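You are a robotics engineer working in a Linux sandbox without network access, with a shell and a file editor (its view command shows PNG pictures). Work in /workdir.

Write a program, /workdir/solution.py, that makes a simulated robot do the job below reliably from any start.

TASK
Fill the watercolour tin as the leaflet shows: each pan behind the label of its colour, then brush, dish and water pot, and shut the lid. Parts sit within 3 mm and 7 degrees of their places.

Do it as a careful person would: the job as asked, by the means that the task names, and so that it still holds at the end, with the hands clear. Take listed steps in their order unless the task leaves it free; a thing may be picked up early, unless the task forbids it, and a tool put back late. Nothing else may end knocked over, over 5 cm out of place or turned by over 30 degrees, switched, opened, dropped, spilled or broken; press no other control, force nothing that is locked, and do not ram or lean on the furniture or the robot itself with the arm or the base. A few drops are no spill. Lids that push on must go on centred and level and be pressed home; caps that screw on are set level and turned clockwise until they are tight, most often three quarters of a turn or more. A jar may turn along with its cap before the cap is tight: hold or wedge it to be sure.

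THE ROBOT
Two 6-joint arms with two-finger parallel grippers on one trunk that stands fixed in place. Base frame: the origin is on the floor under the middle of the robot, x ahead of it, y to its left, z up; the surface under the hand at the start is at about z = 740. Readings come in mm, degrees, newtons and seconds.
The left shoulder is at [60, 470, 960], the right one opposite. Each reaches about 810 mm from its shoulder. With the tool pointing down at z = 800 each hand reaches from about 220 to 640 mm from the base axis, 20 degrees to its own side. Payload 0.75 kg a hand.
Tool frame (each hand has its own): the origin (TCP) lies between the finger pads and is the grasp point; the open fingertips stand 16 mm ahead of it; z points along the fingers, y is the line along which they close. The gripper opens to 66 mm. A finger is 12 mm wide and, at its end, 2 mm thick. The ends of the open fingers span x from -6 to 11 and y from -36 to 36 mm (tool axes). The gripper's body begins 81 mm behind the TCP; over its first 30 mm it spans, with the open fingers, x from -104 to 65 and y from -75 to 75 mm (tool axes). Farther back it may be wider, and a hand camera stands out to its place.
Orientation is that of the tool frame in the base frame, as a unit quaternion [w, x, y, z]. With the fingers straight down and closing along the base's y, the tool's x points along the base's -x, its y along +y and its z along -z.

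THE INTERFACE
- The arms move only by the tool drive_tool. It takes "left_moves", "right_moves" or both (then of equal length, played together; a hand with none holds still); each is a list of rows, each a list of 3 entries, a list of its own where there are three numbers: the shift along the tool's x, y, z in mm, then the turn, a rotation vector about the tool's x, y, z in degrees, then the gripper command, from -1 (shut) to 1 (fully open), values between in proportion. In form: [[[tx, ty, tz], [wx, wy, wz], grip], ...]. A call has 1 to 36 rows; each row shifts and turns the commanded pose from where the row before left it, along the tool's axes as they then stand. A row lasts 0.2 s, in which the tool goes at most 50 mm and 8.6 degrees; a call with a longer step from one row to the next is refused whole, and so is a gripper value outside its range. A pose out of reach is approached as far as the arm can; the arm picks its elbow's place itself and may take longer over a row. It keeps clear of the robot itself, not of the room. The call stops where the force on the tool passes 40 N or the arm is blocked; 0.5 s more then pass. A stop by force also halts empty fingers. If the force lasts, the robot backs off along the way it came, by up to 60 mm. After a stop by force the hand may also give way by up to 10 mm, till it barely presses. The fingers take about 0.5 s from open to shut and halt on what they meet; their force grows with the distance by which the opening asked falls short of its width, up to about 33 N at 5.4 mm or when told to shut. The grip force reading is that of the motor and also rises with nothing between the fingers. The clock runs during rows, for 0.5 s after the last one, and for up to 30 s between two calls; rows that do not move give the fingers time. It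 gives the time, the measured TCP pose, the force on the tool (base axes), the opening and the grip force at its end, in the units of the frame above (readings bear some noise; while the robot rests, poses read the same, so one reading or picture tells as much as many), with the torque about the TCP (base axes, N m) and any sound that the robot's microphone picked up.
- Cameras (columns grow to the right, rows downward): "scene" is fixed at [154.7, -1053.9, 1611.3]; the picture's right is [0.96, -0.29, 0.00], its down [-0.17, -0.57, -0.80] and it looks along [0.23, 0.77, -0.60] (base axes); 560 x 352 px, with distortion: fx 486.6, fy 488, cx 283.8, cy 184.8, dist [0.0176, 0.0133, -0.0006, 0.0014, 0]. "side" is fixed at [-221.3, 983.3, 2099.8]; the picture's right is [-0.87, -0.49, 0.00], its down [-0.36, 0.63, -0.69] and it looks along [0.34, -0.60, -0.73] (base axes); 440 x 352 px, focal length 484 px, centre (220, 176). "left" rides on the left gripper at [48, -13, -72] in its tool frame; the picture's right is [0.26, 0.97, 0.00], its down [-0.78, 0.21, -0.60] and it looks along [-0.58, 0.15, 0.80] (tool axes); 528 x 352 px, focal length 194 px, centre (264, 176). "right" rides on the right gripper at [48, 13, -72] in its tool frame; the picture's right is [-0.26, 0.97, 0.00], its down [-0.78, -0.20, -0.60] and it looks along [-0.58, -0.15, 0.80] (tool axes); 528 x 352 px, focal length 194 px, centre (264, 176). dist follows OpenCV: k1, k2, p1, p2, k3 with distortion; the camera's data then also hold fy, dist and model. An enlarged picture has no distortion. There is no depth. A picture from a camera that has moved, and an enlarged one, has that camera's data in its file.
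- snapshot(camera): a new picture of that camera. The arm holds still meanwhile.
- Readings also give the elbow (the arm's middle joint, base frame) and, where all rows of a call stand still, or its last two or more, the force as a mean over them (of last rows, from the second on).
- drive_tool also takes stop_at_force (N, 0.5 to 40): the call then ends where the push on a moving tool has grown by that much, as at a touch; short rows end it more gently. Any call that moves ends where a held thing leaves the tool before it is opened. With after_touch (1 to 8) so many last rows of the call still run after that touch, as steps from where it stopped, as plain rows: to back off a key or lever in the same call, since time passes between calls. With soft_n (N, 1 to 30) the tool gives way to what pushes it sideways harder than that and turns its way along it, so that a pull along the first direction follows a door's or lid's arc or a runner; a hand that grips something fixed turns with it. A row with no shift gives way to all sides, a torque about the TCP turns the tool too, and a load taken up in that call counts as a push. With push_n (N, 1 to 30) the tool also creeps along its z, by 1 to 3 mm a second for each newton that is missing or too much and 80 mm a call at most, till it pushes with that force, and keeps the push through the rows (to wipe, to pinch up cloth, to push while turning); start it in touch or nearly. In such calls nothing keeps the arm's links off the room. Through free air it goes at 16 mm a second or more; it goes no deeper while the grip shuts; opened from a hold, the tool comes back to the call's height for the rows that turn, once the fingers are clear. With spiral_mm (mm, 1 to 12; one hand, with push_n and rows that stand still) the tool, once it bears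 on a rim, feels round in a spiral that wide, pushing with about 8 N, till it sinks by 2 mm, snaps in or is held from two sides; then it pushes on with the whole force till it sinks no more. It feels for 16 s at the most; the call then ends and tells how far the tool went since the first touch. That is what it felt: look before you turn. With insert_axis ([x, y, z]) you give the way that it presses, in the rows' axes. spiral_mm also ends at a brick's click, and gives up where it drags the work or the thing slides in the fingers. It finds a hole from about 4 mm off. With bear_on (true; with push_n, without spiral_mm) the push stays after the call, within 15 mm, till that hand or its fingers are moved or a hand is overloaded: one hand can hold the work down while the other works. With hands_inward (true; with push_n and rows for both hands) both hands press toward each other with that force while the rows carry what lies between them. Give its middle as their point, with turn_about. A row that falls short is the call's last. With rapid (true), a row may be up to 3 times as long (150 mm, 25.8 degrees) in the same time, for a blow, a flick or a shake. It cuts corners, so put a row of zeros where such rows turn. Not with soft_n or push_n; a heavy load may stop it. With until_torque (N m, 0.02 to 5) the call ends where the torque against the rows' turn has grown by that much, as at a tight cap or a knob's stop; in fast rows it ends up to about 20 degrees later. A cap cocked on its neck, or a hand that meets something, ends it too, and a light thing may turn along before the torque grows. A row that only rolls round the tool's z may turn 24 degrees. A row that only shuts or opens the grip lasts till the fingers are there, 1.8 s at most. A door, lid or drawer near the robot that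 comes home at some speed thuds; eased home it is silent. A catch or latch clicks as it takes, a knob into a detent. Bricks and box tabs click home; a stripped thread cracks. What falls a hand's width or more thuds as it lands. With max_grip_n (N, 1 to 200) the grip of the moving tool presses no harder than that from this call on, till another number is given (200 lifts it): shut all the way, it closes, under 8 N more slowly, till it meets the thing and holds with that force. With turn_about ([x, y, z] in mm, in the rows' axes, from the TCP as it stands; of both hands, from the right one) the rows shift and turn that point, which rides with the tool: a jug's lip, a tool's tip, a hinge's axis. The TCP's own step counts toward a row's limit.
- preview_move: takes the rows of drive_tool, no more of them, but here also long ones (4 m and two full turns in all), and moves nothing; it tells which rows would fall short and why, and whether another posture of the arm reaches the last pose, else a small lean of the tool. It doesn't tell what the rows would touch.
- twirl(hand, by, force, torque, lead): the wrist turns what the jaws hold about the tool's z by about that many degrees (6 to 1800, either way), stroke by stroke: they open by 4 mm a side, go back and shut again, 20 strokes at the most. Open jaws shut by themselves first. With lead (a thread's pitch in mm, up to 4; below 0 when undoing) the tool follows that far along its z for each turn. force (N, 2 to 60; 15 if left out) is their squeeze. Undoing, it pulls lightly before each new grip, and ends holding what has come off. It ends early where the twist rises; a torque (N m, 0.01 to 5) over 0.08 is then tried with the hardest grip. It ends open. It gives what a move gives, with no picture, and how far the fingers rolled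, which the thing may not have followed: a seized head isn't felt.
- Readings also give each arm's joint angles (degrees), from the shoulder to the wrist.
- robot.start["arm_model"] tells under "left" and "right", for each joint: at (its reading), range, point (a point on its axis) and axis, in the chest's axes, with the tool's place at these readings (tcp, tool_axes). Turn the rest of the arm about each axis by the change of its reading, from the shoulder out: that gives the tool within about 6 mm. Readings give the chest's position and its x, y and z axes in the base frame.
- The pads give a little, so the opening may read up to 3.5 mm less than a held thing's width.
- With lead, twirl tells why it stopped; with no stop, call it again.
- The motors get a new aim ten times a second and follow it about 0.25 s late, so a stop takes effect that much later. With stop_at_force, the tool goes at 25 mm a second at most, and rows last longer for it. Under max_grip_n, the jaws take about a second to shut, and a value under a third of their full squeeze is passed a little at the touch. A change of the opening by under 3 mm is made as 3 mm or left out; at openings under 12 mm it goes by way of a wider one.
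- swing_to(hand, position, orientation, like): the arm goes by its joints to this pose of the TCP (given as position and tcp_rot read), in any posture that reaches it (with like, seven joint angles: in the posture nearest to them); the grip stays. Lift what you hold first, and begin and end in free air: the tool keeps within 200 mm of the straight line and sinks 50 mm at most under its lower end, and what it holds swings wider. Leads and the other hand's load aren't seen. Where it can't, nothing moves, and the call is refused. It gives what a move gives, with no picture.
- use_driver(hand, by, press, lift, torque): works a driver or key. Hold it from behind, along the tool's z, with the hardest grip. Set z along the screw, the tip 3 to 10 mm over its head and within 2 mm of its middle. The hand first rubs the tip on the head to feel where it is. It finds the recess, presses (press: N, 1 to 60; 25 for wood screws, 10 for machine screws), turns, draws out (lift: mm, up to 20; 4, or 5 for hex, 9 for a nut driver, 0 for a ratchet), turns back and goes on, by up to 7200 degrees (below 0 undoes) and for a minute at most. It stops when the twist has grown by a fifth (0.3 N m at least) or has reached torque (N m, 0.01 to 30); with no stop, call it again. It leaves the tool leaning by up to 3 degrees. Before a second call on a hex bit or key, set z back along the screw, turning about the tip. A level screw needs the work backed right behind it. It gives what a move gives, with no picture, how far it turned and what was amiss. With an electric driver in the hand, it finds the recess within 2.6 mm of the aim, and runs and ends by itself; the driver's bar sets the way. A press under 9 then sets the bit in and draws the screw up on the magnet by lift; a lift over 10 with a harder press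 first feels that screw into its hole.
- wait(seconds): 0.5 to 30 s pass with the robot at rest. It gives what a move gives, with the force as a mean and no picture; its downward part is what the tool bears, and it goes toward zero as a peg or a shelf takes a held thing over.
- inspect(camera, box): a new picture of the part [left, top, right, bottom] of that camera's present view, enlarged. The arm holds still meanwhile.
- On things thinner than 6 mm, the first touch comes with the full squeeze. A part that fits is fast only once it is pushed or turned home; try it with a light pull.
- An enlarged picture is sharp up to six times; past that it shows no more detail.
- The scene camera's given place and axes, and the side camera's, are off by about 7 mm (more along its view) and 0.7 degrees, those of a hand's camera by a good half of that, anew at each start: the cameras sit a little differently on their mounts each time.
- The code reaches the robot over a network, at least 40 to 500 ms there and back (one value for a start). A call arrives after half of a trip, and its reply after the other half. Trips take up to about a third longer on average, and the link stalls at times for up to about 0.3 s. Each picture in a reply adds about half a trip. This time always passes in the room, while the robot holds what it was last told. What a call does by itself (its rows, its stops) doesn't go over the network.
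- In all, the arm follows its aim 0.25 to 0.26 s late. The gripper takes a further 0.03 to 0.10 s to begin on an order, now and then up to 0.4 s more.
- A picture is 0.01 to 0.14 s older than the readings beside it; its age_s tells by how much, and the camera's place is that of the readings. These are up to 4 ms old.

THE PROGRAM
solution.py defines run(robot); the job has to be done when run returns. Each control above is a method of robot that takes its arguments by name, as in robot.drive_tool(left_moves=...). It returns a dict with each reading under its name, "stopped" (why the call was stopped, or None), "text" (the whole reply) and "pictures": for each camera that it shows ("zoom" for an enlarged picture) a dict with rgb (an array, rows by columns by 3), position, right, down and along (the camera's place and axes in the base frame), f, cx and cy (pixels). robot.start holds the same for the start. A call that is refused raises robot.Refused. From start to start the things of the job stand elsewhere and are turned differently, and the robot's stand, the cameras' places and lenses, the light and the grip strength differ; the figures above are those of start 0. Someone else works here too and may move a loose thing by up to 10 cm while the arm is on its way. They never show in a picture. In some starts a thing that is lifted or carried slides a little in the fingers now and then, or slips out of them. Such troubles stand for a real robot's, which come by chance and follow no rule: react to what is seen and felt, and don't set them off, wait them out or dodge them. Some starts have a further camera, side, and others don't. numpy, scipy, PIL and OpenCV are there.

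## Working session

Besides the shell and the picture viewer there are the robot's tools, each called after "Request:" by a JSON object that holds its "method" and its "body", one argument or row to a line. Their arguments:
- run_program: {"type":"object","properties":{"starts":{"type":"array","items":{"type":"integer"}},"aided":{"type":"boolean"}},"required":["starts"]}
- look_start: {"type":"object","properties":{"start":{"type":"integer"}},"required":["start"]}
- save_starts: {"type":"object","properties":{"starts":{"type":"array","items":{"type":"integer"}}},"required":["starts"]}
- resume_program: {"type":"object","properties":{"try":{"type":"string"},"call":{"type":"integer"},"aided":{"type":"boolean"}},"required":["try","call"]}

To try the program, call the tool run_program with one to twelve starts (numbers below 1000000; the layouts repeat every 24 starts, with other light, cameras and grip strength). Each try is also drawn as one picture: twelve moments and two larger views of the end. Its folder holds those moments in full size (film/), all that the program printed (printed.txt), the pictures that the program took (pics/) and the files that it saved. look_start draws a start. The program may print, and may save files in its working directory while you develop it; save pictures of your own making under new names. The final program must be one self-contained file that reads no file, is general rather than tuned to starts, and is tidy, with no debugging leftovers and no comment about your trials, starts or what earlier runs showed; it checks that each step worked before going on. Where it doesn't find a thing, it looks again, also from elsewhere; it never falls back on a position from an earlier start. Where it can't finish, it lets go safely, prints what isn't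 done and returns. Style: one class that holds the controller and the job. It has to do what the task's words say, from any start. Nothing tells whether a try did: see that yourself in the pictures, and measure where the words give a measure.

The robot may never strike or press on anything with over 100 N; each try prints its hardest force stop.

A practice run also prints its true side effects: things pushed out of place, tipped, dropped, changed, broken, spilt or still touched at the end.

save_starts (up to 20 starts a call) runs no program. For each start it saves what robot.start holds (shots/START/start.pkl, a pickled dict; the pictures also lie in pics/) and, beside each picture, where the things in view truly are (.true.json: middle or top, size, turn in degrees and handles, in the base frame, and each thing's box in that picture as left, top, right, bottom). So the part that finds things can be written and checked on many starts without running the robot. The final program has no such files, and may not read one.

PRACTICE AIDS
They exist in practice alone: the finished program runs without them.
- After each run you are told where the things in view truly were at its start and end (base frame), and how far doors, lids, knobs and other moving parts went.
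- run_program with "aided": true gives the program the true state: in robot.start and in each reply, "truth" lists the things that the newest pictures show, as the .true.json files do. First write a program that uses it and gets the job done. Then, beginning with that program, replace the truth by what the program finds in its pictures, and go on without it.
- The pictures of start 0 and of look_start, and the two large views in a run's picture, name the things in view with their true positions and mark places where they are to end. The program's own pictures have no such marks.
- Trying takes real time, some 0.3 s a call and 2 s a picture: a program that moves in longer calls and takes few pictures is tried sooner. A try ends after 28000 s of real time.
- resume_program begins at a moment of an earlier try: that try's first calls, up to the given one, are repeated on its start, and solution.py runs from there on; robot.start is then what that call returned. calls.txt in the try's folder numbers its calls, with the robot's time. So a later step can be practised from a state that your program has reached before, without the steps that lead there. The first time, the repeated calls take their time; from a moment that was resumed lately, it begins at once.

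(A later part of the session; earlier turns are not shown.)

```bash
cd /workdir && ls && diff job.py dev/job_v17.py && wc -l job.py && sed -n 1,330p job.py
```

```text
__pycache__
an1.py
an2.py
an3.py
bfit2.pkl
bfit2.py
bfit3.py
bfit4.py
brush.py
brushev.py
brushfit.py
brushfit2.py
bx.py
calls.py
cams.py
colev.py
colev2.py
colpot.py
colseat.pkl
colseat.py
colseat2.py
colseat3.py
d148.py
det.py
det2.py
dev
devbase.py
devrun.py
drops.py
dry.py
dz.py
ed.py
fing0.py
fing1.py
fing2.py
forkreach.py
forksim.py
holdan.py
hv.py
ins.py
job.py
jumps.py
lagan.py
lagan2.py
ld.py
lib.py
lids.py
mkdata.py
mkseat.py
mkseat2.py
mktilt.py
model0.py
model1.py
mont.py
pan0.py
pan1.py
pics
plot.py
reach.py
replan.py
runs
s0.txt
s1.txt
scale.py
scanev.py
seat.pkl
seat1.pkl
seat1.py
seat2.py
seat3.pkl
seat3.py
seat4.py
shots
show.py
sim1.py
slides5.py
slips.py
slips2.py
slips3.py
slips4.py
solution.py
start0
stress.py
summ.py
t1.py
t2.py
t3.py
t4.py
t_lid.py
tab.py
tilt.pkl
tilt1.py
tilt2.py
tin0.py
tinall.py
tinan.py
tindata.pkl
tinre.py
top.py
up1.py
up2.py
v1.py
v2.py
v3.py
v4.py
v5.py
vis.py
zoom.py
1375 job.py
"""Fills the watercolour tin with its ten pans, brush, dish and water pot, and shuts the lid.

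Poses are 4 x 4 matrices in mm and degrees. A hand's frame lies between its fingertips, a part's in the middle
of its top, and the tin's in the middle of its insert, with x along the rows and y toward the hinge.
An edge model is an array of rows: a point, the edge's direction there, and the direction to its brighter side.
"""
from itertools import product
from types import SimpleNamespace

import cv2
import numpy as np
from numpy.linalg import inv, norm
from scipy.optimize import least_squares, linear_sum_assignment
from scipy.spatial.transform import Rotation


def turn(vector):
    return Rotation.from_rotvec(np.radians(vector)).as_matrix()


def turn_of(matrix):
    return np.degrees(Rotation.from_matrix(matrix[:3, :3]).as_rotvec())


def frame(place=(0, 0, 0), rotation=None):
    pose = np.eye(4)
    pose[:3, 3] = place
    if rotation is not None:
        pose[:3, :3] = rotation
    return pose


def frames(vectors):
    """Poses from rows of three turns and three shifts."""
    poses = np.tile(np.eye(4), (len(vectors), 1, 1))
    poses[:, :3, :3], poses[:, :3, 3] = turn(vectors[:, :3]), vectors[:, 3:]
    return poses


def level(place, yaw):
    return frame(place, turn([0, 0, yaw]))


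def yaw_of(pose):
    return np.degrees(np.arctan2(pose[1, 0], pose[0, 0]))


def tilt_of(pose):
    return np.degrees(np.arccos(min(abs(pose[2, 2]), 1)))


def raised(pose, height):
    return frame([0, 0, height]) @ pose


def carry(pose, points):
    return np.asarray(points, float) @ pose[:3, :3].T + pose[:3, 3]


def carry_edges(pose, edges):
    return np.hstack([carry(pose, edges[:, :3]), edges[:, 3:6] @ pose[:3, :3].T, edges[:, 6:] @ pose[:3, :3].T])


def gap(a, b):
    return norm(a[:3, 3] - b[:3, 3]), norm(turn_of(inv(a) @ b))


def blend(a, b, share):
    return frame(a[:3, 3] + share * (b[:3, 3] - a[:3, 3]), a[:3, :3] @ turn(share * turn_of(inv(a) @ b)))


def between(a, b, step, angle=8.):
    count = int(max(np.array(gap(a, b)) / [step, angle])) + 1
    return [blend(a, b, (k + 1) / count) for k in range(count)]


def pointing_down(yaw, lean=0, roll=0):
    """A hand's rotation; it leans toward the side of its camera and rolls toward a finger."""
    return turn([0, 0, yaw]) @ turn([roll, 0, 0]) @ np.diag([-1., 1, -1]) @ turn([0, -lean, 0])


def lattice(xs, ys, zs):
    return np.array(list(product(xs, ys, zs)), float)


def corners(length, width, height):
    return lattice((-length / 2, length / 2), (-width / 2, width / 2), (0, -height))


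def distance_to_box(points, pose, size):
    beyond = np.abs(carry(inv(pose), points) + [0, 0, size[2] / 2]) - np.array(size) / 2
    return (norm(beyond.clip(0), axis=1) + beyond.max(1).clip(None, 0)).min()


def line(a, b, bright, count, margin=.1):
    a, b = np.array(a, float), np.array(b, float)
    points = a + np.linspace(margin, 1 - margin, count)[:, None] * (b - a)
    return np.hstack([points, np.tile(np.r_[(b - a) / norm(b - a), bright], (count, 1))])


def rectangle(x, y, length, width, out, counts=(10, 6), margin=.12):
    a, b = length / 2, width / 2
    return np.vstack([edge for s in (-1, 1) for edge in (
        line([x - a, y + s * b, 0], [x + a, y + s * b, 0], [0, s * out, 0], counts[0], margin),
        line([x + s * a, y - b, 0], [x + s * a, y + b, 0], [s * out, 0, 0], counts[1], 1.4 * margin))])


def circle(x, y, radius, count=36):
    a = np.arange(count) * 2 * np.pi / count
    c, s, zero = np.cos(a), np.sin(a), 0 * a
    return np.c_[x + radius * c, y + radius * s, zero, -s, c, zero, c, s, zero]


def wall_edges(eye):
    edges = rectangle(0, 0, 258.6, 154.6, -1, (50, 40), .03)
    slant = ((eye - edges[:, :3]) * edges[:, 6:]).sum(1) / eye[2]
    edges[slant < 0, 2] = 3.7
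    return edges[slant < 1]


def pot_edges(eye):
    edges = circle(0, 0, 16, 96)
    edges[edges[:, 6:8] @ eye[:2] > 16, 2] = -5
    return edges


def brush_edges(eye):
    """The outline of the barrel, which shows a pixel too small, and the two ends of the ferrule."""
    around = np.arctan2(eye[1], eye[2] + 6)
    edges = []
    for s in (-1, 1):
        out = np.array([0, s * np.cos(around), -s * np.sin(around)])
        edges.append(line(6 * out + [-60, 0, -6], 6 * out + [36, 0, -6], out, 40, .06))
    for x, radius, bright, count in ((-60.5, 5.2, -1, 20), (35.8, 5.1, 1, 14), (46.4, 2.85, -1, 30)):
        a = around + np.linspace(-.9, .9, count) + np.pi * (eye[0] < x < 0)
        c, s, zero = np.cos(a), np.sin(a), 0 * a
        edges.append(np.c_[zero + x, radius * s, radius * c - 6, zero, c, -s, zero + bright, zero, zero])
    edges = np.vstack(edges)
    edges[:100, :3] -= edges[:100, 6:] * norm(edges[:100, :3] - eye, axis=1)[:, None] / 310
    return edges


def face_edges(eye):
    """The balloons on the lid and its outline, in the frame of its hinge, without the front with the catch."""
    edges = [carry_edges(frame([x, y, FACE]), circle(0, 0, 14, 16) * [1, 1.15, 1, 1, 1, 1, -1, -1, 1])
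             for x, y in BALLOONS]
    for height, out in ((FACE, 1), (2, -1)):
        ring = carry_edges(frame([0, -79.5, height]), rectangle(0, 0, 260.4, 156.6, 1, (30, 30), .05))
        sight, ring[:, 8] = eye - ring[:, :3], out
        outline = ((sight * ring[:, 6:])[:, :2].sum(1) > 0) != (sight[:, 2] * out > 0)
        edges.append(ring[outline & (ring[:, 7] >= 0)])
    return np.vstack(edges)


def sample(image, pixels):
    flat = (pixels.reshape(-1, 2) - .5).astype('f4')
    padded = np.concatenate([flat, np.zeros((4096 - len(flat) % 4096, 2), 'f4')]).reshape(-1, 4096, 2)
    values = cv2.remap(image, padded, None, cv2.INTER_LINEAR, borderValue=(np.nan,) * 4)
    return values.reshape((-1,) + image.shape[2:])[:len(flat)].reshape(pixels.shape[:-1] + image.shape[2:])


def chroma(rgb):
    log = np.log(np.asarray(rgb, 'f4') + 15)
    return np.stack([log[..., 0] - log[..., 1], log[..., 2] - (log[..., 0] + log[..., 1]) / 2], -1)


def colour_misfit(seen, part):
    """How badly a part's paint explains a seen colour, allowing for shade and, but for the matt pot, bluish glare."""
    light, glare = np.meshgrid(np.geomspace(.2, 3, 40), np.linspace(0, part.kind is not POT, 50) ** 2.5)
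    paint = (np.array(part.paint) / 255) ** 2.2
    shown = 255 * (light[..., None] * paint + glare[..., None] * [.88, 1, 1.13]) ** (1 / 2.2)
    return (norm(shown - seen, axis=2) + 18 * glare + 8 * np.abs(np.log(light))).min()


TABLE, BOARD, INSERT, TRAVEL, OVER_LID = 740., 749., 750.3, 790., 940.
REACH, RESERVE = 585., 6.
TIPS = frame([3.9, 0, 14.4])
JOINTS = [0, 1, 3, 4, 5, 6]
FINGER = np.array([[x, y, -z] for z, y, back, front in (
    (-1.6, 0, -5, 5), (-1.6, 2, -5, 5), (7, 5, -7, 6), (14, 8, -10, 8), (25, 13, -15, 10), (45, 23, -24, 14))
    for x in (back, 0, front)], float)
FINGER_BLOCKS = (((5, 0, 0), (-5, 0, 0), (5, 2, 0), (14, 23, -45), (14, 0, -45), (-24, 3, -50), (-24, 30, -50)),
                 [*lattice((-120, 6), (10, 58), (-52, -70)), (6, 18, -40), (6, 56, -40)])
BODY = np.vstack([lattice((-32, 0, 32), range(-75, 76, 15), (-95, -125)),
                  lattice(range(-104, -32, 15), range(-40, 41, 20), (-95, -125)),
                  lattice((35, 50, 65), range(-30, 31, 15), (-80, -110))])

COLOURS = dict(blue=(31, 62, 152), teal=(16, 130, 126), green=(52, 130, 46), brown=(82, 49, 28), white=(190, 192, 192),
               yellow=(178, 152, 10), orange=(184, 81, 14), red=(148, 29, 33), pink=(177, 88, 126),
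               purple=(89, 47, 131))
WELLS = {name: ((i % 5 - 2) * 50.9, (-1.8, -46.8)[i // 5]) for i, name in enumerate(COLOURS)}
SLOTS = dict(WELLS, brush=(-60.1, 51.8), dish=(42.1, 51.8), pot=(99.2, 51.8))
TIN_EDGES = np.vstack([rectangle(x, y, 48.2, 29.2, 1) for x, y in WELLS.values()]
                      + [rectangle(x, y - 22.57, 45.7, 10.87, 1, (10, 2), .2)
                         for name, (x, y) in WELLS.items() if name != 'white']
                      + [rectangle(*SLOTS['brush'], 122.6, 12.9, 1, (20, 3), .15),
                         rectangle(*SLOTS['dish'], 45.2, 35.3, 1, margin=.2), circle(*SLOTS['pot'], 16.5)])
TIN_PAINT = np.array(
    [[x + dx, y - 22.57 + dy, 0, *COLOURS[name]] for name, (x, y) in WELLS.items()
     for dx in (-19, -14, 14, 19) for dy in (-3, 3)]
    + [[x + dx, y + dy, 0, 200, 200, 200] for x, y in WELLS.values()
       for dx, dy in ((-14, -15.5), (14, -15.5), (25.4, -22.5), (25.4, 0))]
    + [[x, y, 0, 200, 200, 200] for x in range(-120, 121, 20) for y in (20, 30, 72)], float)
TIN_WALLS = ([(frame([0, y, 3.7]), (264, 3, 14)) for y in (-78, 78)]
             + [(frame([x, 0, 3.7]), (3, 159, 14)) for x in (-130.5, 130.5)])
HINGE, FACE = (0, 79, 3.7), 16
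LID_OPEN, LID_RAISED, LID_SIZE = 135, 66, (264, 166, 17.5)
BALLOONS = {(-73.4, -48.2): (200, 62, 72), (-36.7, -56): (230, 115, 65), (0, -48.2): (215, 185, 50),
            (36.7, -56): (50, 145, 150), (73.4, -48.2): (215, 105, 155)}
LID_PAINT = np.array(
    [[x + dx, y + dy, FACE, *paint] for (x, y), paint in BALLOONS.items() for dx in (-5, 5) for dy in (-7, 7)]
    + [[x, y, FACE, 75, 65, 72] for x in range(-110, 111, 44) for y in (-135, -100, -17)])
FORKS = ((105, 60, 8), (80, 60, 8), (105, 48, 8), (105, 60, -10), (105, 48, -10), (80, 60, 20), (60, 60, 20),
         (60, 60, 28), (105, 40, -20))
RIM = rectangle(0, 0, 47.35, 28.2, -1, (20, 12)), rectangle(0, 0, 44.9, 25.75, 1, (20, 12))
HALF_TURNS = [level((0, 0, 0), yaw) for yaw in (0, 180)]
QUARTER_TURNS = [level((0, 0, 0), yaw) for yaw in (0, 180, 90, 270)]
ALL_TURNS = [level((0, 0, 0), yaw) for yaw in range(0, 360, 30)]
SLANTS = [side @ frame(rotation=turn([0, 18, 0])) @ inv(side) for side in QUARTER_TURNS]
ROLLS = [frame([0, 0, -6], turn([roll, 0, 0])) @ frame([0, 0, 6]) for roll in (0, 10, -10, 20, -20, 30, -30)]

# top: usual height when loose; seat: height of the top over the insert when home; grip: where the fingertips go;
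# sides: the ways it can be taken; alike: the turns that leave it looking the same; patch: where its colour shows.
PAN = SimpleNamespace(
    size=(47, 28, 14), top=BOARD + 12, seat=7.7, grip=(0, 0, -7.5), alike=HALF_TURNS, period=180,
    sides=QUARTER_TURNS + [frame([x, 0, 0]) @ side for x in (-10, 10) for side in HALF_TURNS],
    free=np.ones(6), edges=lambda eye: np.vstack(RIM), tone=lambda rgb: rgb.min(2),
    patch=lattice(range(-16, 17, 4), (-8, 0, 8), (-1,)))
PALE_PAN = SimpleNamespace(**dict(vars(PAN), edges=lambda eye: RIM[0]))
DISH = SimpleNamespace(
    size=(44, 34.4, 15), top=BOARD + 13, seat=7, grip=(0, 0, -7.5), sides=QUARTER_TURNS, alike=HALF_TURNS,
    period=180, free=np.ones(6), edges=lambda eye: rectangle(0, 0, 44.3, 34.5, -1, (28, 20), .15),
    tone=lambda rgb: (rgb @ [-.7, 0, 1] + 60).clip(0), patch=lattice(range(-18, 19, 4), (-13, 0, 13), (0,)))
POT = SimpleNamespace(
    size=(32, 32, 19), top=BOARD + 17, seat=12.2, grip=(0, 0, -8), sides=ALL_TURNS, alike=ALL_TURNS, period=1,
    free=np.array([1, 1, 0, 1, 1, 1]), edges=pot_edges, tone=lambda rgb: rgb.max(2),
    patch=lattice(range(-9, 10, 3), (-9, 0, 9), (0,)))
BRUSH = SimpleNamespace(
    size=(120, 12, 12), top=BOARD + 16, seat=8.7, grip=(-4, 0, -8), alike=ROLLS, period=360, edges=brush_edges,
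    sides=[roll @ level([-7, 0, 0], yaw) for roll in ROLLS[:5] for yaw in (0, 180)],
    free=np.array([0, 1, 1, 1, 1, 1]), tone=lambda rgb: 150 * (rgb[..., 1] + 8.) / (rgb[..., 0] + 8.),
    patch=lattice(range(-50, 31, 8), (-2, 0, 2), (-1,)))
REVERSED = level([-24.6, 0, 0], 180)
# In the leaflet's order: the back row, the front row, then the rest.
PARTS = ([(name, PAN, paint) for name, paint in COLOURS.items()]
         + [('brush', BRUSH, (100, 42, 48)), ('dish', DISH, (76, 105, 125)), ('pot', POT, (62, 66, 70))])


class Trouble(Exception):
    """A step did not work out."""


class Job:
    def __init__(self, robot):
        self.robot = robot
        self.random = np.random.default_rng(0)
        self.arms = [self.make_arm(name, side) for name, side in (('left', 1), ('right', -1))]
        self.arm = self.arms[1]
        self.tin = level([450, -30, INSERT], -90)
        self.surveyed = self.mat = None
        self.lid_angle = LID_OPEN
        self.ready = self.full = self.pressed = self.shut = False
        self.parts = [SimpleNamespace(name=name, kind=kind, paint=paint, slot=frame([*SLOTS[name], kind.seat]),
                                      pose=None, colour=None, last=None, rest=None, misses=[], blocked=[], seated=False,
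                                      astray=False, in_tin=False, relays=0, tries=0)
                      for name, kind, paint in PARTS]

    # Kinematics

    def make_arm(self, name, side):
        start = self.robot.start
        model, chest = start['arm_model'][name], np.array(start['chest position'])
        axes = np.array(model['axis'])[JOINTS]
        arm = SimpleNamespace(
            name=name, side=side, axes=axes / norm(axes, axis=1)[:, None],
            points=np.array(model['point'])[JOINTS] + chest, zero=np.array(model['at'])[JOINTS],
            limits=np.array(model['range'])[JOINTS],
            home=frame(model['tcp'] + chest, Rotation.from_matrix(np.array(model['tool_axes']).T).as_matrix()),
            base=np.eye(4), offset=np.zeros(6), white=np.full(3, 200.), grip=1., part=None, hold=None, parked=False,
            lag=np.array([[.1, 1., .85, .12, .2, .2], [-.1, -.3, -.15, -.12, -.2, -.2]]))
        self.read(arm, start)
        picture = start['pictures'][name]
        axes = Rotation.from_matrix(np.c_[picture['right'], picture['down'], picture['along']]).as_matrix()
        arm.eye = inv(arm.tool @ TIPS) @ frame(picture['position'], axes)
        return arm

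    @staticmethod
    def forward(arm, joints):
        pose, columns = np.eye(4), []
        for axis, point, spin in zip(arm.axes, arm.points, turn(arm.axes * (joints - arm.zero)[:, None])):
            columns.append((pose[:3, :3] @ axis, carry(pose, point)))
            pose = pose @ frame(point - spin @ point, spin)
        pose = pose @ arm.home
        axes, points = np.array(columns).transpose(1, 0, 2)
        return pose, np.vstack([np.radians(np.cross(axes, pose[:3, 3] - points)).T, axes.T])

    def inverse(self, arm, tool, joints):
        for _ in range(40):
            pose, jacobian = self.forward(arm, joints)
            error = np.r_[tool[:3, 3] - pose[:3, 3], turn_of(tool @ inv(pose))]
            if norm(error) < .003:
                return joints
            step = np.linalg.solve(jacobian.T @ jacobian + 1e-3 * np.eye(6), jacobian.T @ error)
            joints = joints + step * min(1, 20 / np.abs(step).max())
        raise Trouble('a pose is out of reach')

    def hand(self, arm, joints=None):
        """Where the fingertips truly are at these joint readings."""
        return arm.base @ self.forward(arm, (arm.joints if joints is None else joints) + arm.offset)[0] @ TIPS

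    def joints_for(self, arm, hand, near=None):
        if near is None:
            towards = hand[:3, 3] - arm.points[1]
            waist = -arm.side * np.degrees(np.arctan2(towards[1], towards[0]))
            near = np.array([waist, 25, 70, 0, 75, (arm.side * yaw_of(hand) + waist) % 360 - 180])
        return self.inverse(arm, inv(arm.base) @ hand @ inv(TIPS), near + arm.offset) - arm.offset

    @staticmethod
    def wrist(arm, hand):
        """From the shoulder to the wrist."""
        return carry(hand, [0, 0, -200] - TIPS[:3, 3]) - carry(arm.base, arm.points[1])

    def reaches(self, arm, hand, limit=REACH, margin=10):
        if not 260 < norm(self.wrist(arm, hand)) < limit:
            return False
        try:
            joints = self.joints_for(arm, hand)
        except Trouble:
            return False
        return joints[4] > 12 and min((joints - arm.limits[:, 0]).min(), (arm.limits[:, 1] - joints).min()) > margin
```

```bash
cd /workdir && sed -n 330,700p job.py
```

```text
        return joints[4] > 12 and min((joints - arm.limits[:, 0]).min(), (arm.limits[:, 1] - joints).min()) > margin

    def within_reach(self, arm, hand):
        wrist = self.wrist(arm, hand)
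        share = np.sqrt(max((REACH + 8) ** 2 - wrist[2] ** 2, 0)) / norm(wrist[:2])
        return frame([*(wrist[:2] * min(share - 1, 0)), 0]) @ hand

    # Moving

    def read(self, arm, reply):
        arm.tool = frame(reply[arm.name + '_position'],
                         Rotation.from_quat(np.roll(reply[arm.name + '_tcp_rot'], -1)).as_matrix())
        arm.joints = self.inverse(arm, arm.tool, np.array(reply[arm.name + '_joint angles'])[JOINTS])
        arm.opening = reply[arm.name + '_opening']

    def anchor(self, arm):
        """Sets the commanded pose, which is not reported, to a known one."""
        quaternion = np.roll(Rotation.from_matrix(arm.tool[:3, :3]).as_quat(), 1)
        arm.command = arm.tool
        try:
            self.read(arm, self.robot.swing_to(hand=arm.name, position=arm.tool[:3, 3].tolist(),
                                               orientation=quaternion.tolist(),
                                               like=np.insert(arm.joints, 2, 0).tolist()))
        except self.robot.Refused:
            self.read(arm, self.robot.wait(seconds=.5))

    def drive(self, arm, commands, rest=0):
        rows = []
        for command in commands:
            for pose in between(arm.command, command, 49, 8.5):
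                step = inv(arm.command) @ pose
                rows.append([step[:3, 3].round(1).tolist(), turn_of(step).round(2).tolist(), arm.grip])
                arm.command = arm.command @ frame(rows[-1][0], turn(rows[-1][1]))
        rows += [[[0, 0, 0], [0, 0, 0], arm.grip]] * rest
        for first in range(0, len(rows), 36):
            reply = self.robot.drive_tool(**{arm.name + '_moves': rows[first:first + 36]})
            self.read(arm, reply)
            if reply['stopped']:
                raise Trouble('the %s arm was stopped: %s' % (arm.name, reply['stopped']))

    def aim(self, arm, joints, way):
        """The command that brings the joints there against sag and friction, moving each the given way."""
        wrist = self.wrist(arm, self.hand(arm, joints))
        backward, forward = arm.lag + np.outer([.0029, .0013], [0, norm(wrist[:2]), 0, 0, 0, 0])
        return self.forward(arm, joints - (backward + forward) / 2 - way * (forward - backward) / 2)[0]

    def move(self, arm, *goals, step=35.):
        pose, joints, commands = self.hand(arm), arm.joints, []
        for goal in goals:
            for pose in between(pose, goal, step):
                wanted = self.joints_for(arm, pose, joints)
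                way, joints = np.clip((wanted - joints) / .2, -1, 1), wanted
                commands.append(self.aim(arm, joints, way))
        self.drive(arm, commands + [commands[-1], self.aim(arm, joints, 0)])
        if gap(self.hand(arm), pose)[0] > 25:
            raise Trouble('the %s arm did not arrive' % arm.name)

    def ease(self, arm, goal, learn=.3, brief=False):
        """A short, exact move that ends slowly, or a brief one that keeps up its push. Returns its miss."""
        joints = self.joints_for(arm, goal, arm.joints)
        way = np.clip((joints - arm.joints) / .04, -1, 1)
        start, end = arm.command, self.aim(arm, joints, way)
        count = 7 + int(gap(start, end)[0] / 15)
        shares = 1 - (1 - np.arange(1, count + 2).clip(0, count) / count) ** 2.5
        self.drive(arm, between(start, end, 6) if brief else
                   [blend(start, end, share) for share in shares] + [self.aim(arm, joints, 0)])
        moved = np.flatnonzero(np.abs(way) == 1)
        arm.lag[(way[moved] > 0).astype(int), moved] += learn * (arm.joints - joints)[moved].clip(-.6, .6)
        return (self.hand(arm) - goal)[:3, 3]

    def lower(self, arm, goal, clear, last):
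        """Steers the hand down to a last height over a pose, or till it meets something, which it cannot above clear.
        Returns the height left."""
        for _ in range(3):
            aim = height = (self.hand(arm) - goal)[2, 3]
            while height > last + .8 and height - aim < 4:
                aim = min(aim, height) - min(height - last, 2.5)
                height = aim + self.ease(arm, raised(goal, aim), .35 * (aim > clear), brief=True)[2]
            if height > last - 1:
                break
            self.ease(arm, raised(goal, last + .5))
        self.drive(arm, [self.aim(arm, arm.joints, 0)])
        return height

    def set_opening(self, arm, opening, rest=3):
        arm.grip = float(np.clip(opening / 33 - 1, -1, 1))
        self.drive(arm, [], rest)

    def hinge(self, angle):
        return self.tin @ frame(HINGE, turn([-angle, 0, 0]))

    def lid(self, angle):
        """The middle of the lid's outer face."""
        return self.hinge(angle) @ frame([0, -LID_SIZE[1] / 2, LID_SIZE[2]])

    @staticmethod
    def hull(hand, opening):
        finger = FINGER + [0, opening / 2, 0]
        return carry(hand, np.vstack([finger, finger * [1, -1, 1], BODY]))

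    def travel(self, arm, goal):
        """Goes to a pose as low as the open lid allows, so that a part that slips has not far to fall."""
        self.engage(arm)
        start = self.hand(arm)
        spin = self.hand(arm, (arm.joints + self.joints_for(arm, goal)) / 2)[:3, :3]
        enough, routes = np.clip(self.room_by_lid(arm, goal) - 1, 8, 25), []
        for height, detour in ((0, 0), (0, 60), (50, 0), (50, 60), (110, 0), (150, 60)):
            first, last = (raised(pose, max(TRAVEL + height - pose[2, 3], 0)) for pose in (start, goal))
            middle = frame((first + last)[:3, 3] / 2 - detour * self.tin[:3, 1], spin)
            route = [self.within_reach(arm, pose) for pose in (first, middle, last)] + [goal]
            room = min(self.room_by_lid(arm, pose) for a, b in zip(route[:2], route[1:]) for pose in between(a, b, 15))
            routes.append((min(room, enough), -len(routes), route))
        self.move(arm, *max(routes)[2])

    def room_by_lid(self, arm, hand):
        points = self.hull(hand, arm.opening)
        if arm.part:
            points = np.vstack([points, carry(hand @ arm.hold, corners(*arm.part.kind.size))])
        return distance_to_box(points, self.lid(self.lid_angle), LID_SIZE)

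    def engage(self, arm):
        for other in self.arms:
            if other is not arm and not other.parked:
                self.park(other)
        self.arm, arm.parked = arm, False

    def park(self, arm):
        self.arm = arm
        start, goal = self.hand(arm), frame([330, 450 * arm.side, 960], pointing_down(0))
        first = self.within_reach(arm, raised(start, max(900 - start[2, 3], 0)))
        spin = self.hand(arm, (arm.joints + self.joints_for(arm, goal)) / 2)[:3, :3]
        self.move(arm, first, self.within_reach(arm, frame((first + goal)[:3, 3] / 2, spin)), goal)
        arm.parked = True

    def nearest_arm(self, place):
        return min(self.arms, key=lambda arm: norm(place - arm.points[1]))

    # Pictures

    def look(self, arm, points=None, zoom=2.):
        if points is None:
            picture = self.robot.snapshot(camera=arm.name)['pictures'][arm.name]
        else:
            whole = self.robot.start['pictures'][arm.name]
            size = np.array(whole['rgb'].shape[1::-1])
            seen = carry(inv(self.hand(arm) @ arm.eye), points)
            pixels = seen[:, :2] / seen[:, 2:] * whole['f']
            middle = (pixels.min(0) + pixels.max(0) + size) / 2
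            corner = np.clip(middle - size / zoom / 2, 0, size - size / zoom)
            box = np.r_[corner, corner + size / zoom].round().astype(int).tolist()
            picture = self.robot.inspect(camera=arm.name, box=box)['pictures']['zoom']
        hand = self.hand(arm)
        return SimpleNamespace(rgb=picture['rgb'], f=picture['f'], centre=np.array([picture['cx'], picture['cy']]),
                               hand=hand, camera=hand @ arm.eye, opening=arm.opening, white=arm.white)

    def look_at(self, arm, kind, pose, zoom=2.):
        return self.look(arm, carry(pose, corners(*kind.size)), 1.4 if kind is BRUSH else zoom)

    def look_from_above(self, arm, target, distance, yaw, zoom=None, least_lean=0):
        sight = arm.eye[:3, :3] @ [0, -.55, 1]
        axis = np.cross(target - arm.points[1], [0, 0, 1])
        for lean in range(least_lean, 52, 3):
            rotation = turn(lean * axis / norm(axis)) @ pointing_down(yaw)
            pose = frame(target - rotation @ (arm.eye[:3, 3] + distance * sight / norm(sight)), rotation)
            if self.reaches(arm, pose, REACH - 10) and self.room_by_lid(arm, pose) > 15:
                self.engage(arm)
                if not arm.part:
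                    arm.grip = 1.
                self.travel(arm, pose)
                return self.look(arm, [target] if zoom else None, zoom)
        return None

    @staticmethod
    def project(view, poses, points):
        poses = inv(view.camera) @ poses
        seen = np.asarray(points, float) @ np.swapaxes(poses[..., :3, :3], -1, -2) + poses[..., None, :3, 3]
        return seen[..., :2] / np.maximum(seen[..., 2:], 1) * view.f + view.centre

    def hidden(self, view, solids=(), holding=False):
        """The part of a picture that the fingers and the given solids cover."""
        solids, y = list(solids), view.opening / 2
        for s in (-1, 1):
            if not holding or s * carry(inv(view.hand), view.camera[:3, 3])[1] > y:
                solids += [(view.hand, (np.array(block) + [0, y, 0]) * [1, s, 1]) for block in FINGER_BLOCKS]
        mask = np.zeros(view.rgb.shape[:2], 'u1')
        for pose, points in solids:
            outline = cv2.convexHull(self.project(view, pose, points).clip(-9999, 9999).astype('i4'))
            cv2.fillConvexPoly(mask, outline, 1)
        return mask > 0

    @staticmethod
    def tone(view, kind=PAN):
        return cv2.GaussianBlur(kind.tone(view.rgb).astype('f4'), (0, 0), .7)

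    def colours_at(self, view, pose, points):
        image = (view.rgb * 200. / view.white).astype('f4')
        image[self.hidden(view)] = np.nan
        return sample(image, self.project(view, pose, points))

    def colour_of(self, view, kind, pose):
        """The colour of a part where it has least glare, or None if too little of it shows."""
        seen = self.colours_at(view, pose, kind.patch)
        seen = seen[np.isfinite(seen).all(1)]
        if len(seen) < len(kind.patch) / 3:
            return None
        return np.median(seen[np.argsort(seen.min(1))[:len(seen) // 2]], 0)

    def in_sight(self, view, mask, pose, edges):
        return edges[sample(mask.astype('f4'), self.project(view, pose, edges[:, :3])) == 0]

    def find_edges(self, view, image, pose, edges, reach):
        at, ahead, aside = (self.project(view, pose, edges[:, :3] + .1 * d) for d in (0, edges[:, 3:6], edges[:, 6:]))
        along = (ahead - at) / (norm(ahead - at, axis=1)[:, None] + 1e-9)
        normal = along[:, ::-1] * [-1, 1]
        normal *= np.sign(((aside - at) * normal).sum(1))[:, None]
        steps = np.arange(-reach - 1.5, reach + 1.6, .5)
        across = at[:, None] + steps[:, None] * normal[:, None]
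        profile = sum(sample(image, across + k * along[:, None]) for k in (-1.5, -.5, .5, 1.5)) / 4
        seen = np.isfinite(profile).all(1)
        profile = np.nan_to_num(profile)
        rise = profile[:, 4:] - profile[:, :-4]
        contrast = (rise / ((profile[:, 4:] + profile[:, :-4]) / 2 + 10))[:, 1:-1]
        peak = (rise[:, 1:-1] >= rise[:, :-2]) & (rise[:, 1:-1] > rise[:, 2:]) & (contrast > .035)
        score = peak * np.sqrt(contrast.clip(0, .35)) * np.exp(-.5 * (steps[3:-3] / reach) ** 2)
        best, rows = score.argmax(1), np.arange(len(edges))
        a, b, c = (rise[rows, best + k] for k in range(3))
        shift = steps[best + 3] + .25 * (a - c) / np.minimum(a - 2 * b + c, -1e-6)
        return at + shift[:, None] * normal, normal, seen & (score[rows, best] > 0)

    def fit(self, view, image, guess, start, edges, reaches, spread):
        """Lays an edge model on a picture. Returns its pose and how many, and what share, of its points fit."""
        if len(edges) < 12:
            return start, 0, 0.
        x = np.r_[turn_of(inv(guess) @ start), (inv(guess) @ start)[:3, 3]]
        for reach in reaches:
            at, normal, found = self.find_edges(view, image, guess @ frames(x[None])[0], edges, reach)
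            for _ in range(8):
                pixels = self.project(view, guess @ frames(x + .01 * np.eye(7, 6, -1)), edges[found, :3])
                misses, *nudged = ((pixels - at[found]) * normal[found]).sum(2)
                slopes = (nudged - misses) / .01
                weighted = slopes / (1 + (misses / max(reach / 5, .4)) ** 2)
                x -= np.linalg.solve(weighted @ slopes.T + np.diag(spread ** -2.), weighted @ misses + x / spread ** 2)
        hits = int((np.abs(misses) < 1.3).sum())
        return guess @ frames(x[None])[0], hits, hits / len(edges)

    def contrast(self, view, image, poses, edges, width):
        bright, dark = (sample(image, self.project(view, poses, edges[:, :3] + s * width * edges[:, 6:]))
                        for s in (1, -1))
        return np.nan_to_num(np.log((bright + 10) / (dark + 10)).clip(-.4, .4)).mean(1)

    def search(self, score, pose, spread, count, pull=0.):
        """The best scoring pose around a guess, with a pull toward it; spread gives three turns and three shifts."""
        xs = self.random.normal(size=(count, 6)) * spread
        xs[0] = 0
        for k in range(9):
            scores = np.concatenate([score(pose @ frames(xs[i:i + 4000])) for i in range(0, len(xs), 4000)])
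            scores = scores - pull * ((xs / np.maximum(spread, .01)) ** 2).sum(1)
            best = xs[np.argsort(-scores)[:25]]
            noise = self.random.normal(size=(400, 6)) * np.minimum(spread, [4, 4, 4, 10, 10, 10]) * .5 * .72 ** k
            xs = np.vstack([best, best[self.random.integers(0, 25, 400)] + noise])
        return pose @ frames(best)[0], scores.max()

    def match(self, view, kind, guess, spread, pivot=None, guide=slice(None)):
        """The pose of a part near a guess and the share of its edges that fit. A held part turns about the pivot."""
        image, mask = self.tone(view, kind), self.hidden(view, holding=pivot is not None)
        spread = np.array(spread) * (kind.free if pivot is None else 1) + .01
        pivot = guess if pivot is None else pivot
        edges = carry_edges(inv(pivot) @ guess, kind.edges(carry(inv(guess), view.camera[:3, 3])))
        masked = np.where(mask, np.nan, image)
        pose, _ = self.search(lambda poses: self.contrast(view, masked, poses, edges[guide], .6), pivot, spread,
                              int(2000 + 200 * spread[3] ** 2))
        pose, hits, share = self.fit(view, image, pivot, pose, self.in_sight(view, mask, pose, edges), (4, 3, 2),
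                                     spread / 3)
        return pose @ inv(pivot) @ guess, share * (hits >= 40)

    def see_part(self, view, kind, least, enough, *trials):
        """The pose of a part by the best of several matches, each with a handicap, or None if none fits."""
        best = least, None
        for handicap, *trial in trials:
            if best[0] < enough:
                pose, share = self.match(view, kind, *trial)
                best = max(best, (share - handicap, pose), key=lambda fit: fit[0])
        return best[1]

    def see_seat(self, view, part):
        """The pose of a part at its slot, or None, and how much better it shows as home than as caught on the rim."""
        kind, slot, mask = part.kind, self.tin @ part.slot, self.hidden(view)
        image, depth, play = self.tone(view, kind), kind.size[2] - kind.seat, 4 if kind is POT else 1.2
        masked, edges = np.where(mask, np.nan, image), kind.edges(carry(inv(slot), view.camera[:3, 3]))
        rests = [(np.eye(4), [.4, .4, .7, .7, .7, .5]), (frame([0, 0, depth]), [.5, .5, 2, play, play, .5])]
        for side in ALL_TURNS if kind is POT else QUARTER_TURNS:
            slope = turn([0, -np.degrees(depth / (self.width(kind, side @ QUARTER_TURNS[2]) - 3)), 0])
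            rests.append((side @ frame([1.5, 0, depth / 2], slope) @ inv(side), [1, 1, 1.5, 1.3, 1.3, .5]))
        home, *others = (self.search(lambda poses: self.contrast(view, masked, poses, edges, .6), slot @ rest,
                                     np.array(spread), int(1000 * max(spread)), .004) for rest, spread in rests)
        caught = max(others, key=lambda fit: fit[1])
        margin = home[1] - caught[1] + .025 * (kind is POT)
        pose, least = (home[0], .58) if margin > -.015 else (caught[0], .72)
        _, hits, share = self.fit(view, image, pose, pose, self.in_sight(view, mask, pose, edges), (2,), np.full(6, .2))
        colour = self.colour_of(view, kind, pose)
        there = (hits >= 40 and share > least and colour is not None and colour_misfit(colour, part) < 30
                 and np.ptp(colour) > min(np.ptp(part.paint) - 9, 7))
        return pose if there else None, margin

    def bristles(self, view, pose):
        """How clearly the step from ferrule to bristles shows, which alone tells the ends of the brush apart."""
        edges = brush_edges(carry(inv(pose), view.camera[:3, 3]))[-30:]
        return self.contrast(view, np.where(self.hidden(view), np.nan, self.tone(view, BRUSH)), pose[None], edges, 3)[0]

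    def paint_match(self, view, image, poses, paint):
        seen = sample(image, self.project(view, poses, paint[:, :3]))
        valid, wanted = np.isfinite(seen[..., :1]), chroma(paint[:, 3:] + 25)
        count = valid.sum(1, keepdims=True) + 1e-3
        seen = np.nan_to_num(seen)
        a = (seen - seen.sum(1, keepdims=True) / count) * valid
        b = (wanted - (wanted * valid).sum(1, keepdims=True) / count) * valid
        match = (a * b).sum((1, 2)) / np.sqrt((a * a).sum((1, 2)) * (b * b).sum((1, 2)) + 9)
        return match * (count[:, 0, 0] / len(wanted)) ** .1

    def tin_edges(self, view, tin, solids):
        """The edges of the tin, and of the pans in it, that a picture shows."""
        seated = [part for part in self.parts if part.seated]
        covered = [*solids] + [(tin @ part.slot, corners(*part.kind.size[:2], part.kind.seat)) for part in seated]
        low = np.vstack([TIN_EDGES, wall_edges(carry(inv(tin), view.camera[:3, 3]))])
        rims = np.vstack([low[:0]] + [carry_edges(part.rest, RIM[part.name != 'white'][::2]) for part in seated
                                      if part.kind is PAN])
        masks = [cv2.dilate(self.hidden(view, things).astype('u1'), np.ones((5, 5))) for things in (covered, solids)]
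        return np.vstack([self.in_sight(view, mask, tin, edges) for mask, edges in zip(masks, (low, rims))])

    def see_tin(self, view, tilt, yaw, shift, height, solids=()):
        """The pose of the tin, by the colours of its labels and then by its edges, or None if it is not there."""
        paint = np.vstack([TIN_PAINT] + [[[*point, *part.paint] for point in carry(part.slot, part.kind.patch[::4])]
                                         for part in self.parts if part.seated and part.kind is PAN])
        image, colours = self.tone(view), chroma(cv2.GaussianBlur(view.rgb, (0, 0), 1))
        colours[self.hidden(view, solids)] = np.nan
        below = carry(inv(self.tin), carry(view.camera, [0, 0, 60])) * [1, 0, 0] + [0, -20, 0]
        pivot = frame(below.clip(-100, 100))
        guess = level([*carry(self.tin, pivot[:3, 3])[:2], INSERT], yaw_of(self.tin))
        rough, match = self.search(lambda poses: self.paint_match(view, colours, poses @ inv(pivot), paint), guess,
                                   np.array([tilt, tilt, yaw, shift, shift, height]), int(2500 + 10 * shift ** 2))

        def edges_at(pose):
            return carry_edges(inv(pivot), self.tin_edges(view, pose @ inv(pivot), solids))

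        starts = []
        for start in (guess, rough):
            edges = edges_at(start)
            if len(edges) >= 30:
                edges = edges[::1 + len(edges) // 200]
                starts += [start, self.search(lambda poses: self.contrast(view, image, poses, edges, 1), start,
                                              np.array([tilt / 3, tilt / 3, 1.5, 3, 3, height / 2]), 4000)[0]]
        best = 0, None
        for start in starts:
            edges = edges_at(start)
            pose, hits, share = self.fit(view, image, guess, start, edges, (5, 3, 2),
                                         np.array([tilt, tilt, 25, 50, 50, height]) / 3)
            painted, away = self.paint_match(view, colours, pose[None] @ inv(pivot), paint), gap(pose, guess)[0]
            if hits >= 30 and (share > .55 and painted > max(.6, .8 * match) or share > .8 and away < 6 and match < .8):
                score = share + 2 * self.contrast(view, image, pose[None], edges, 1)[0]
                best = max(best, (score - .02 * min(away / shift, 3) ** 2, pose @ inv(pivot)), key=lambda fit: fit[0])
        return best[1]

    def see_lid(self, view):
        """How far the lid stands open, by how far its white inner side reaches; leaning forward, that is shaded."""
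        for angle in range(LID_OPEN, 80, -10):
            seen = self.colours_at(view, self.hinge(angle), lattice(range(-100, 101, 20), range(-146, -40, 8), (10,)))
            if (seen.min(1) > 140).sum() > 5 * (seen.min(1) <= 140).sum():
                return angle
        return LID_RAISED

    def see_face(self, view):
```

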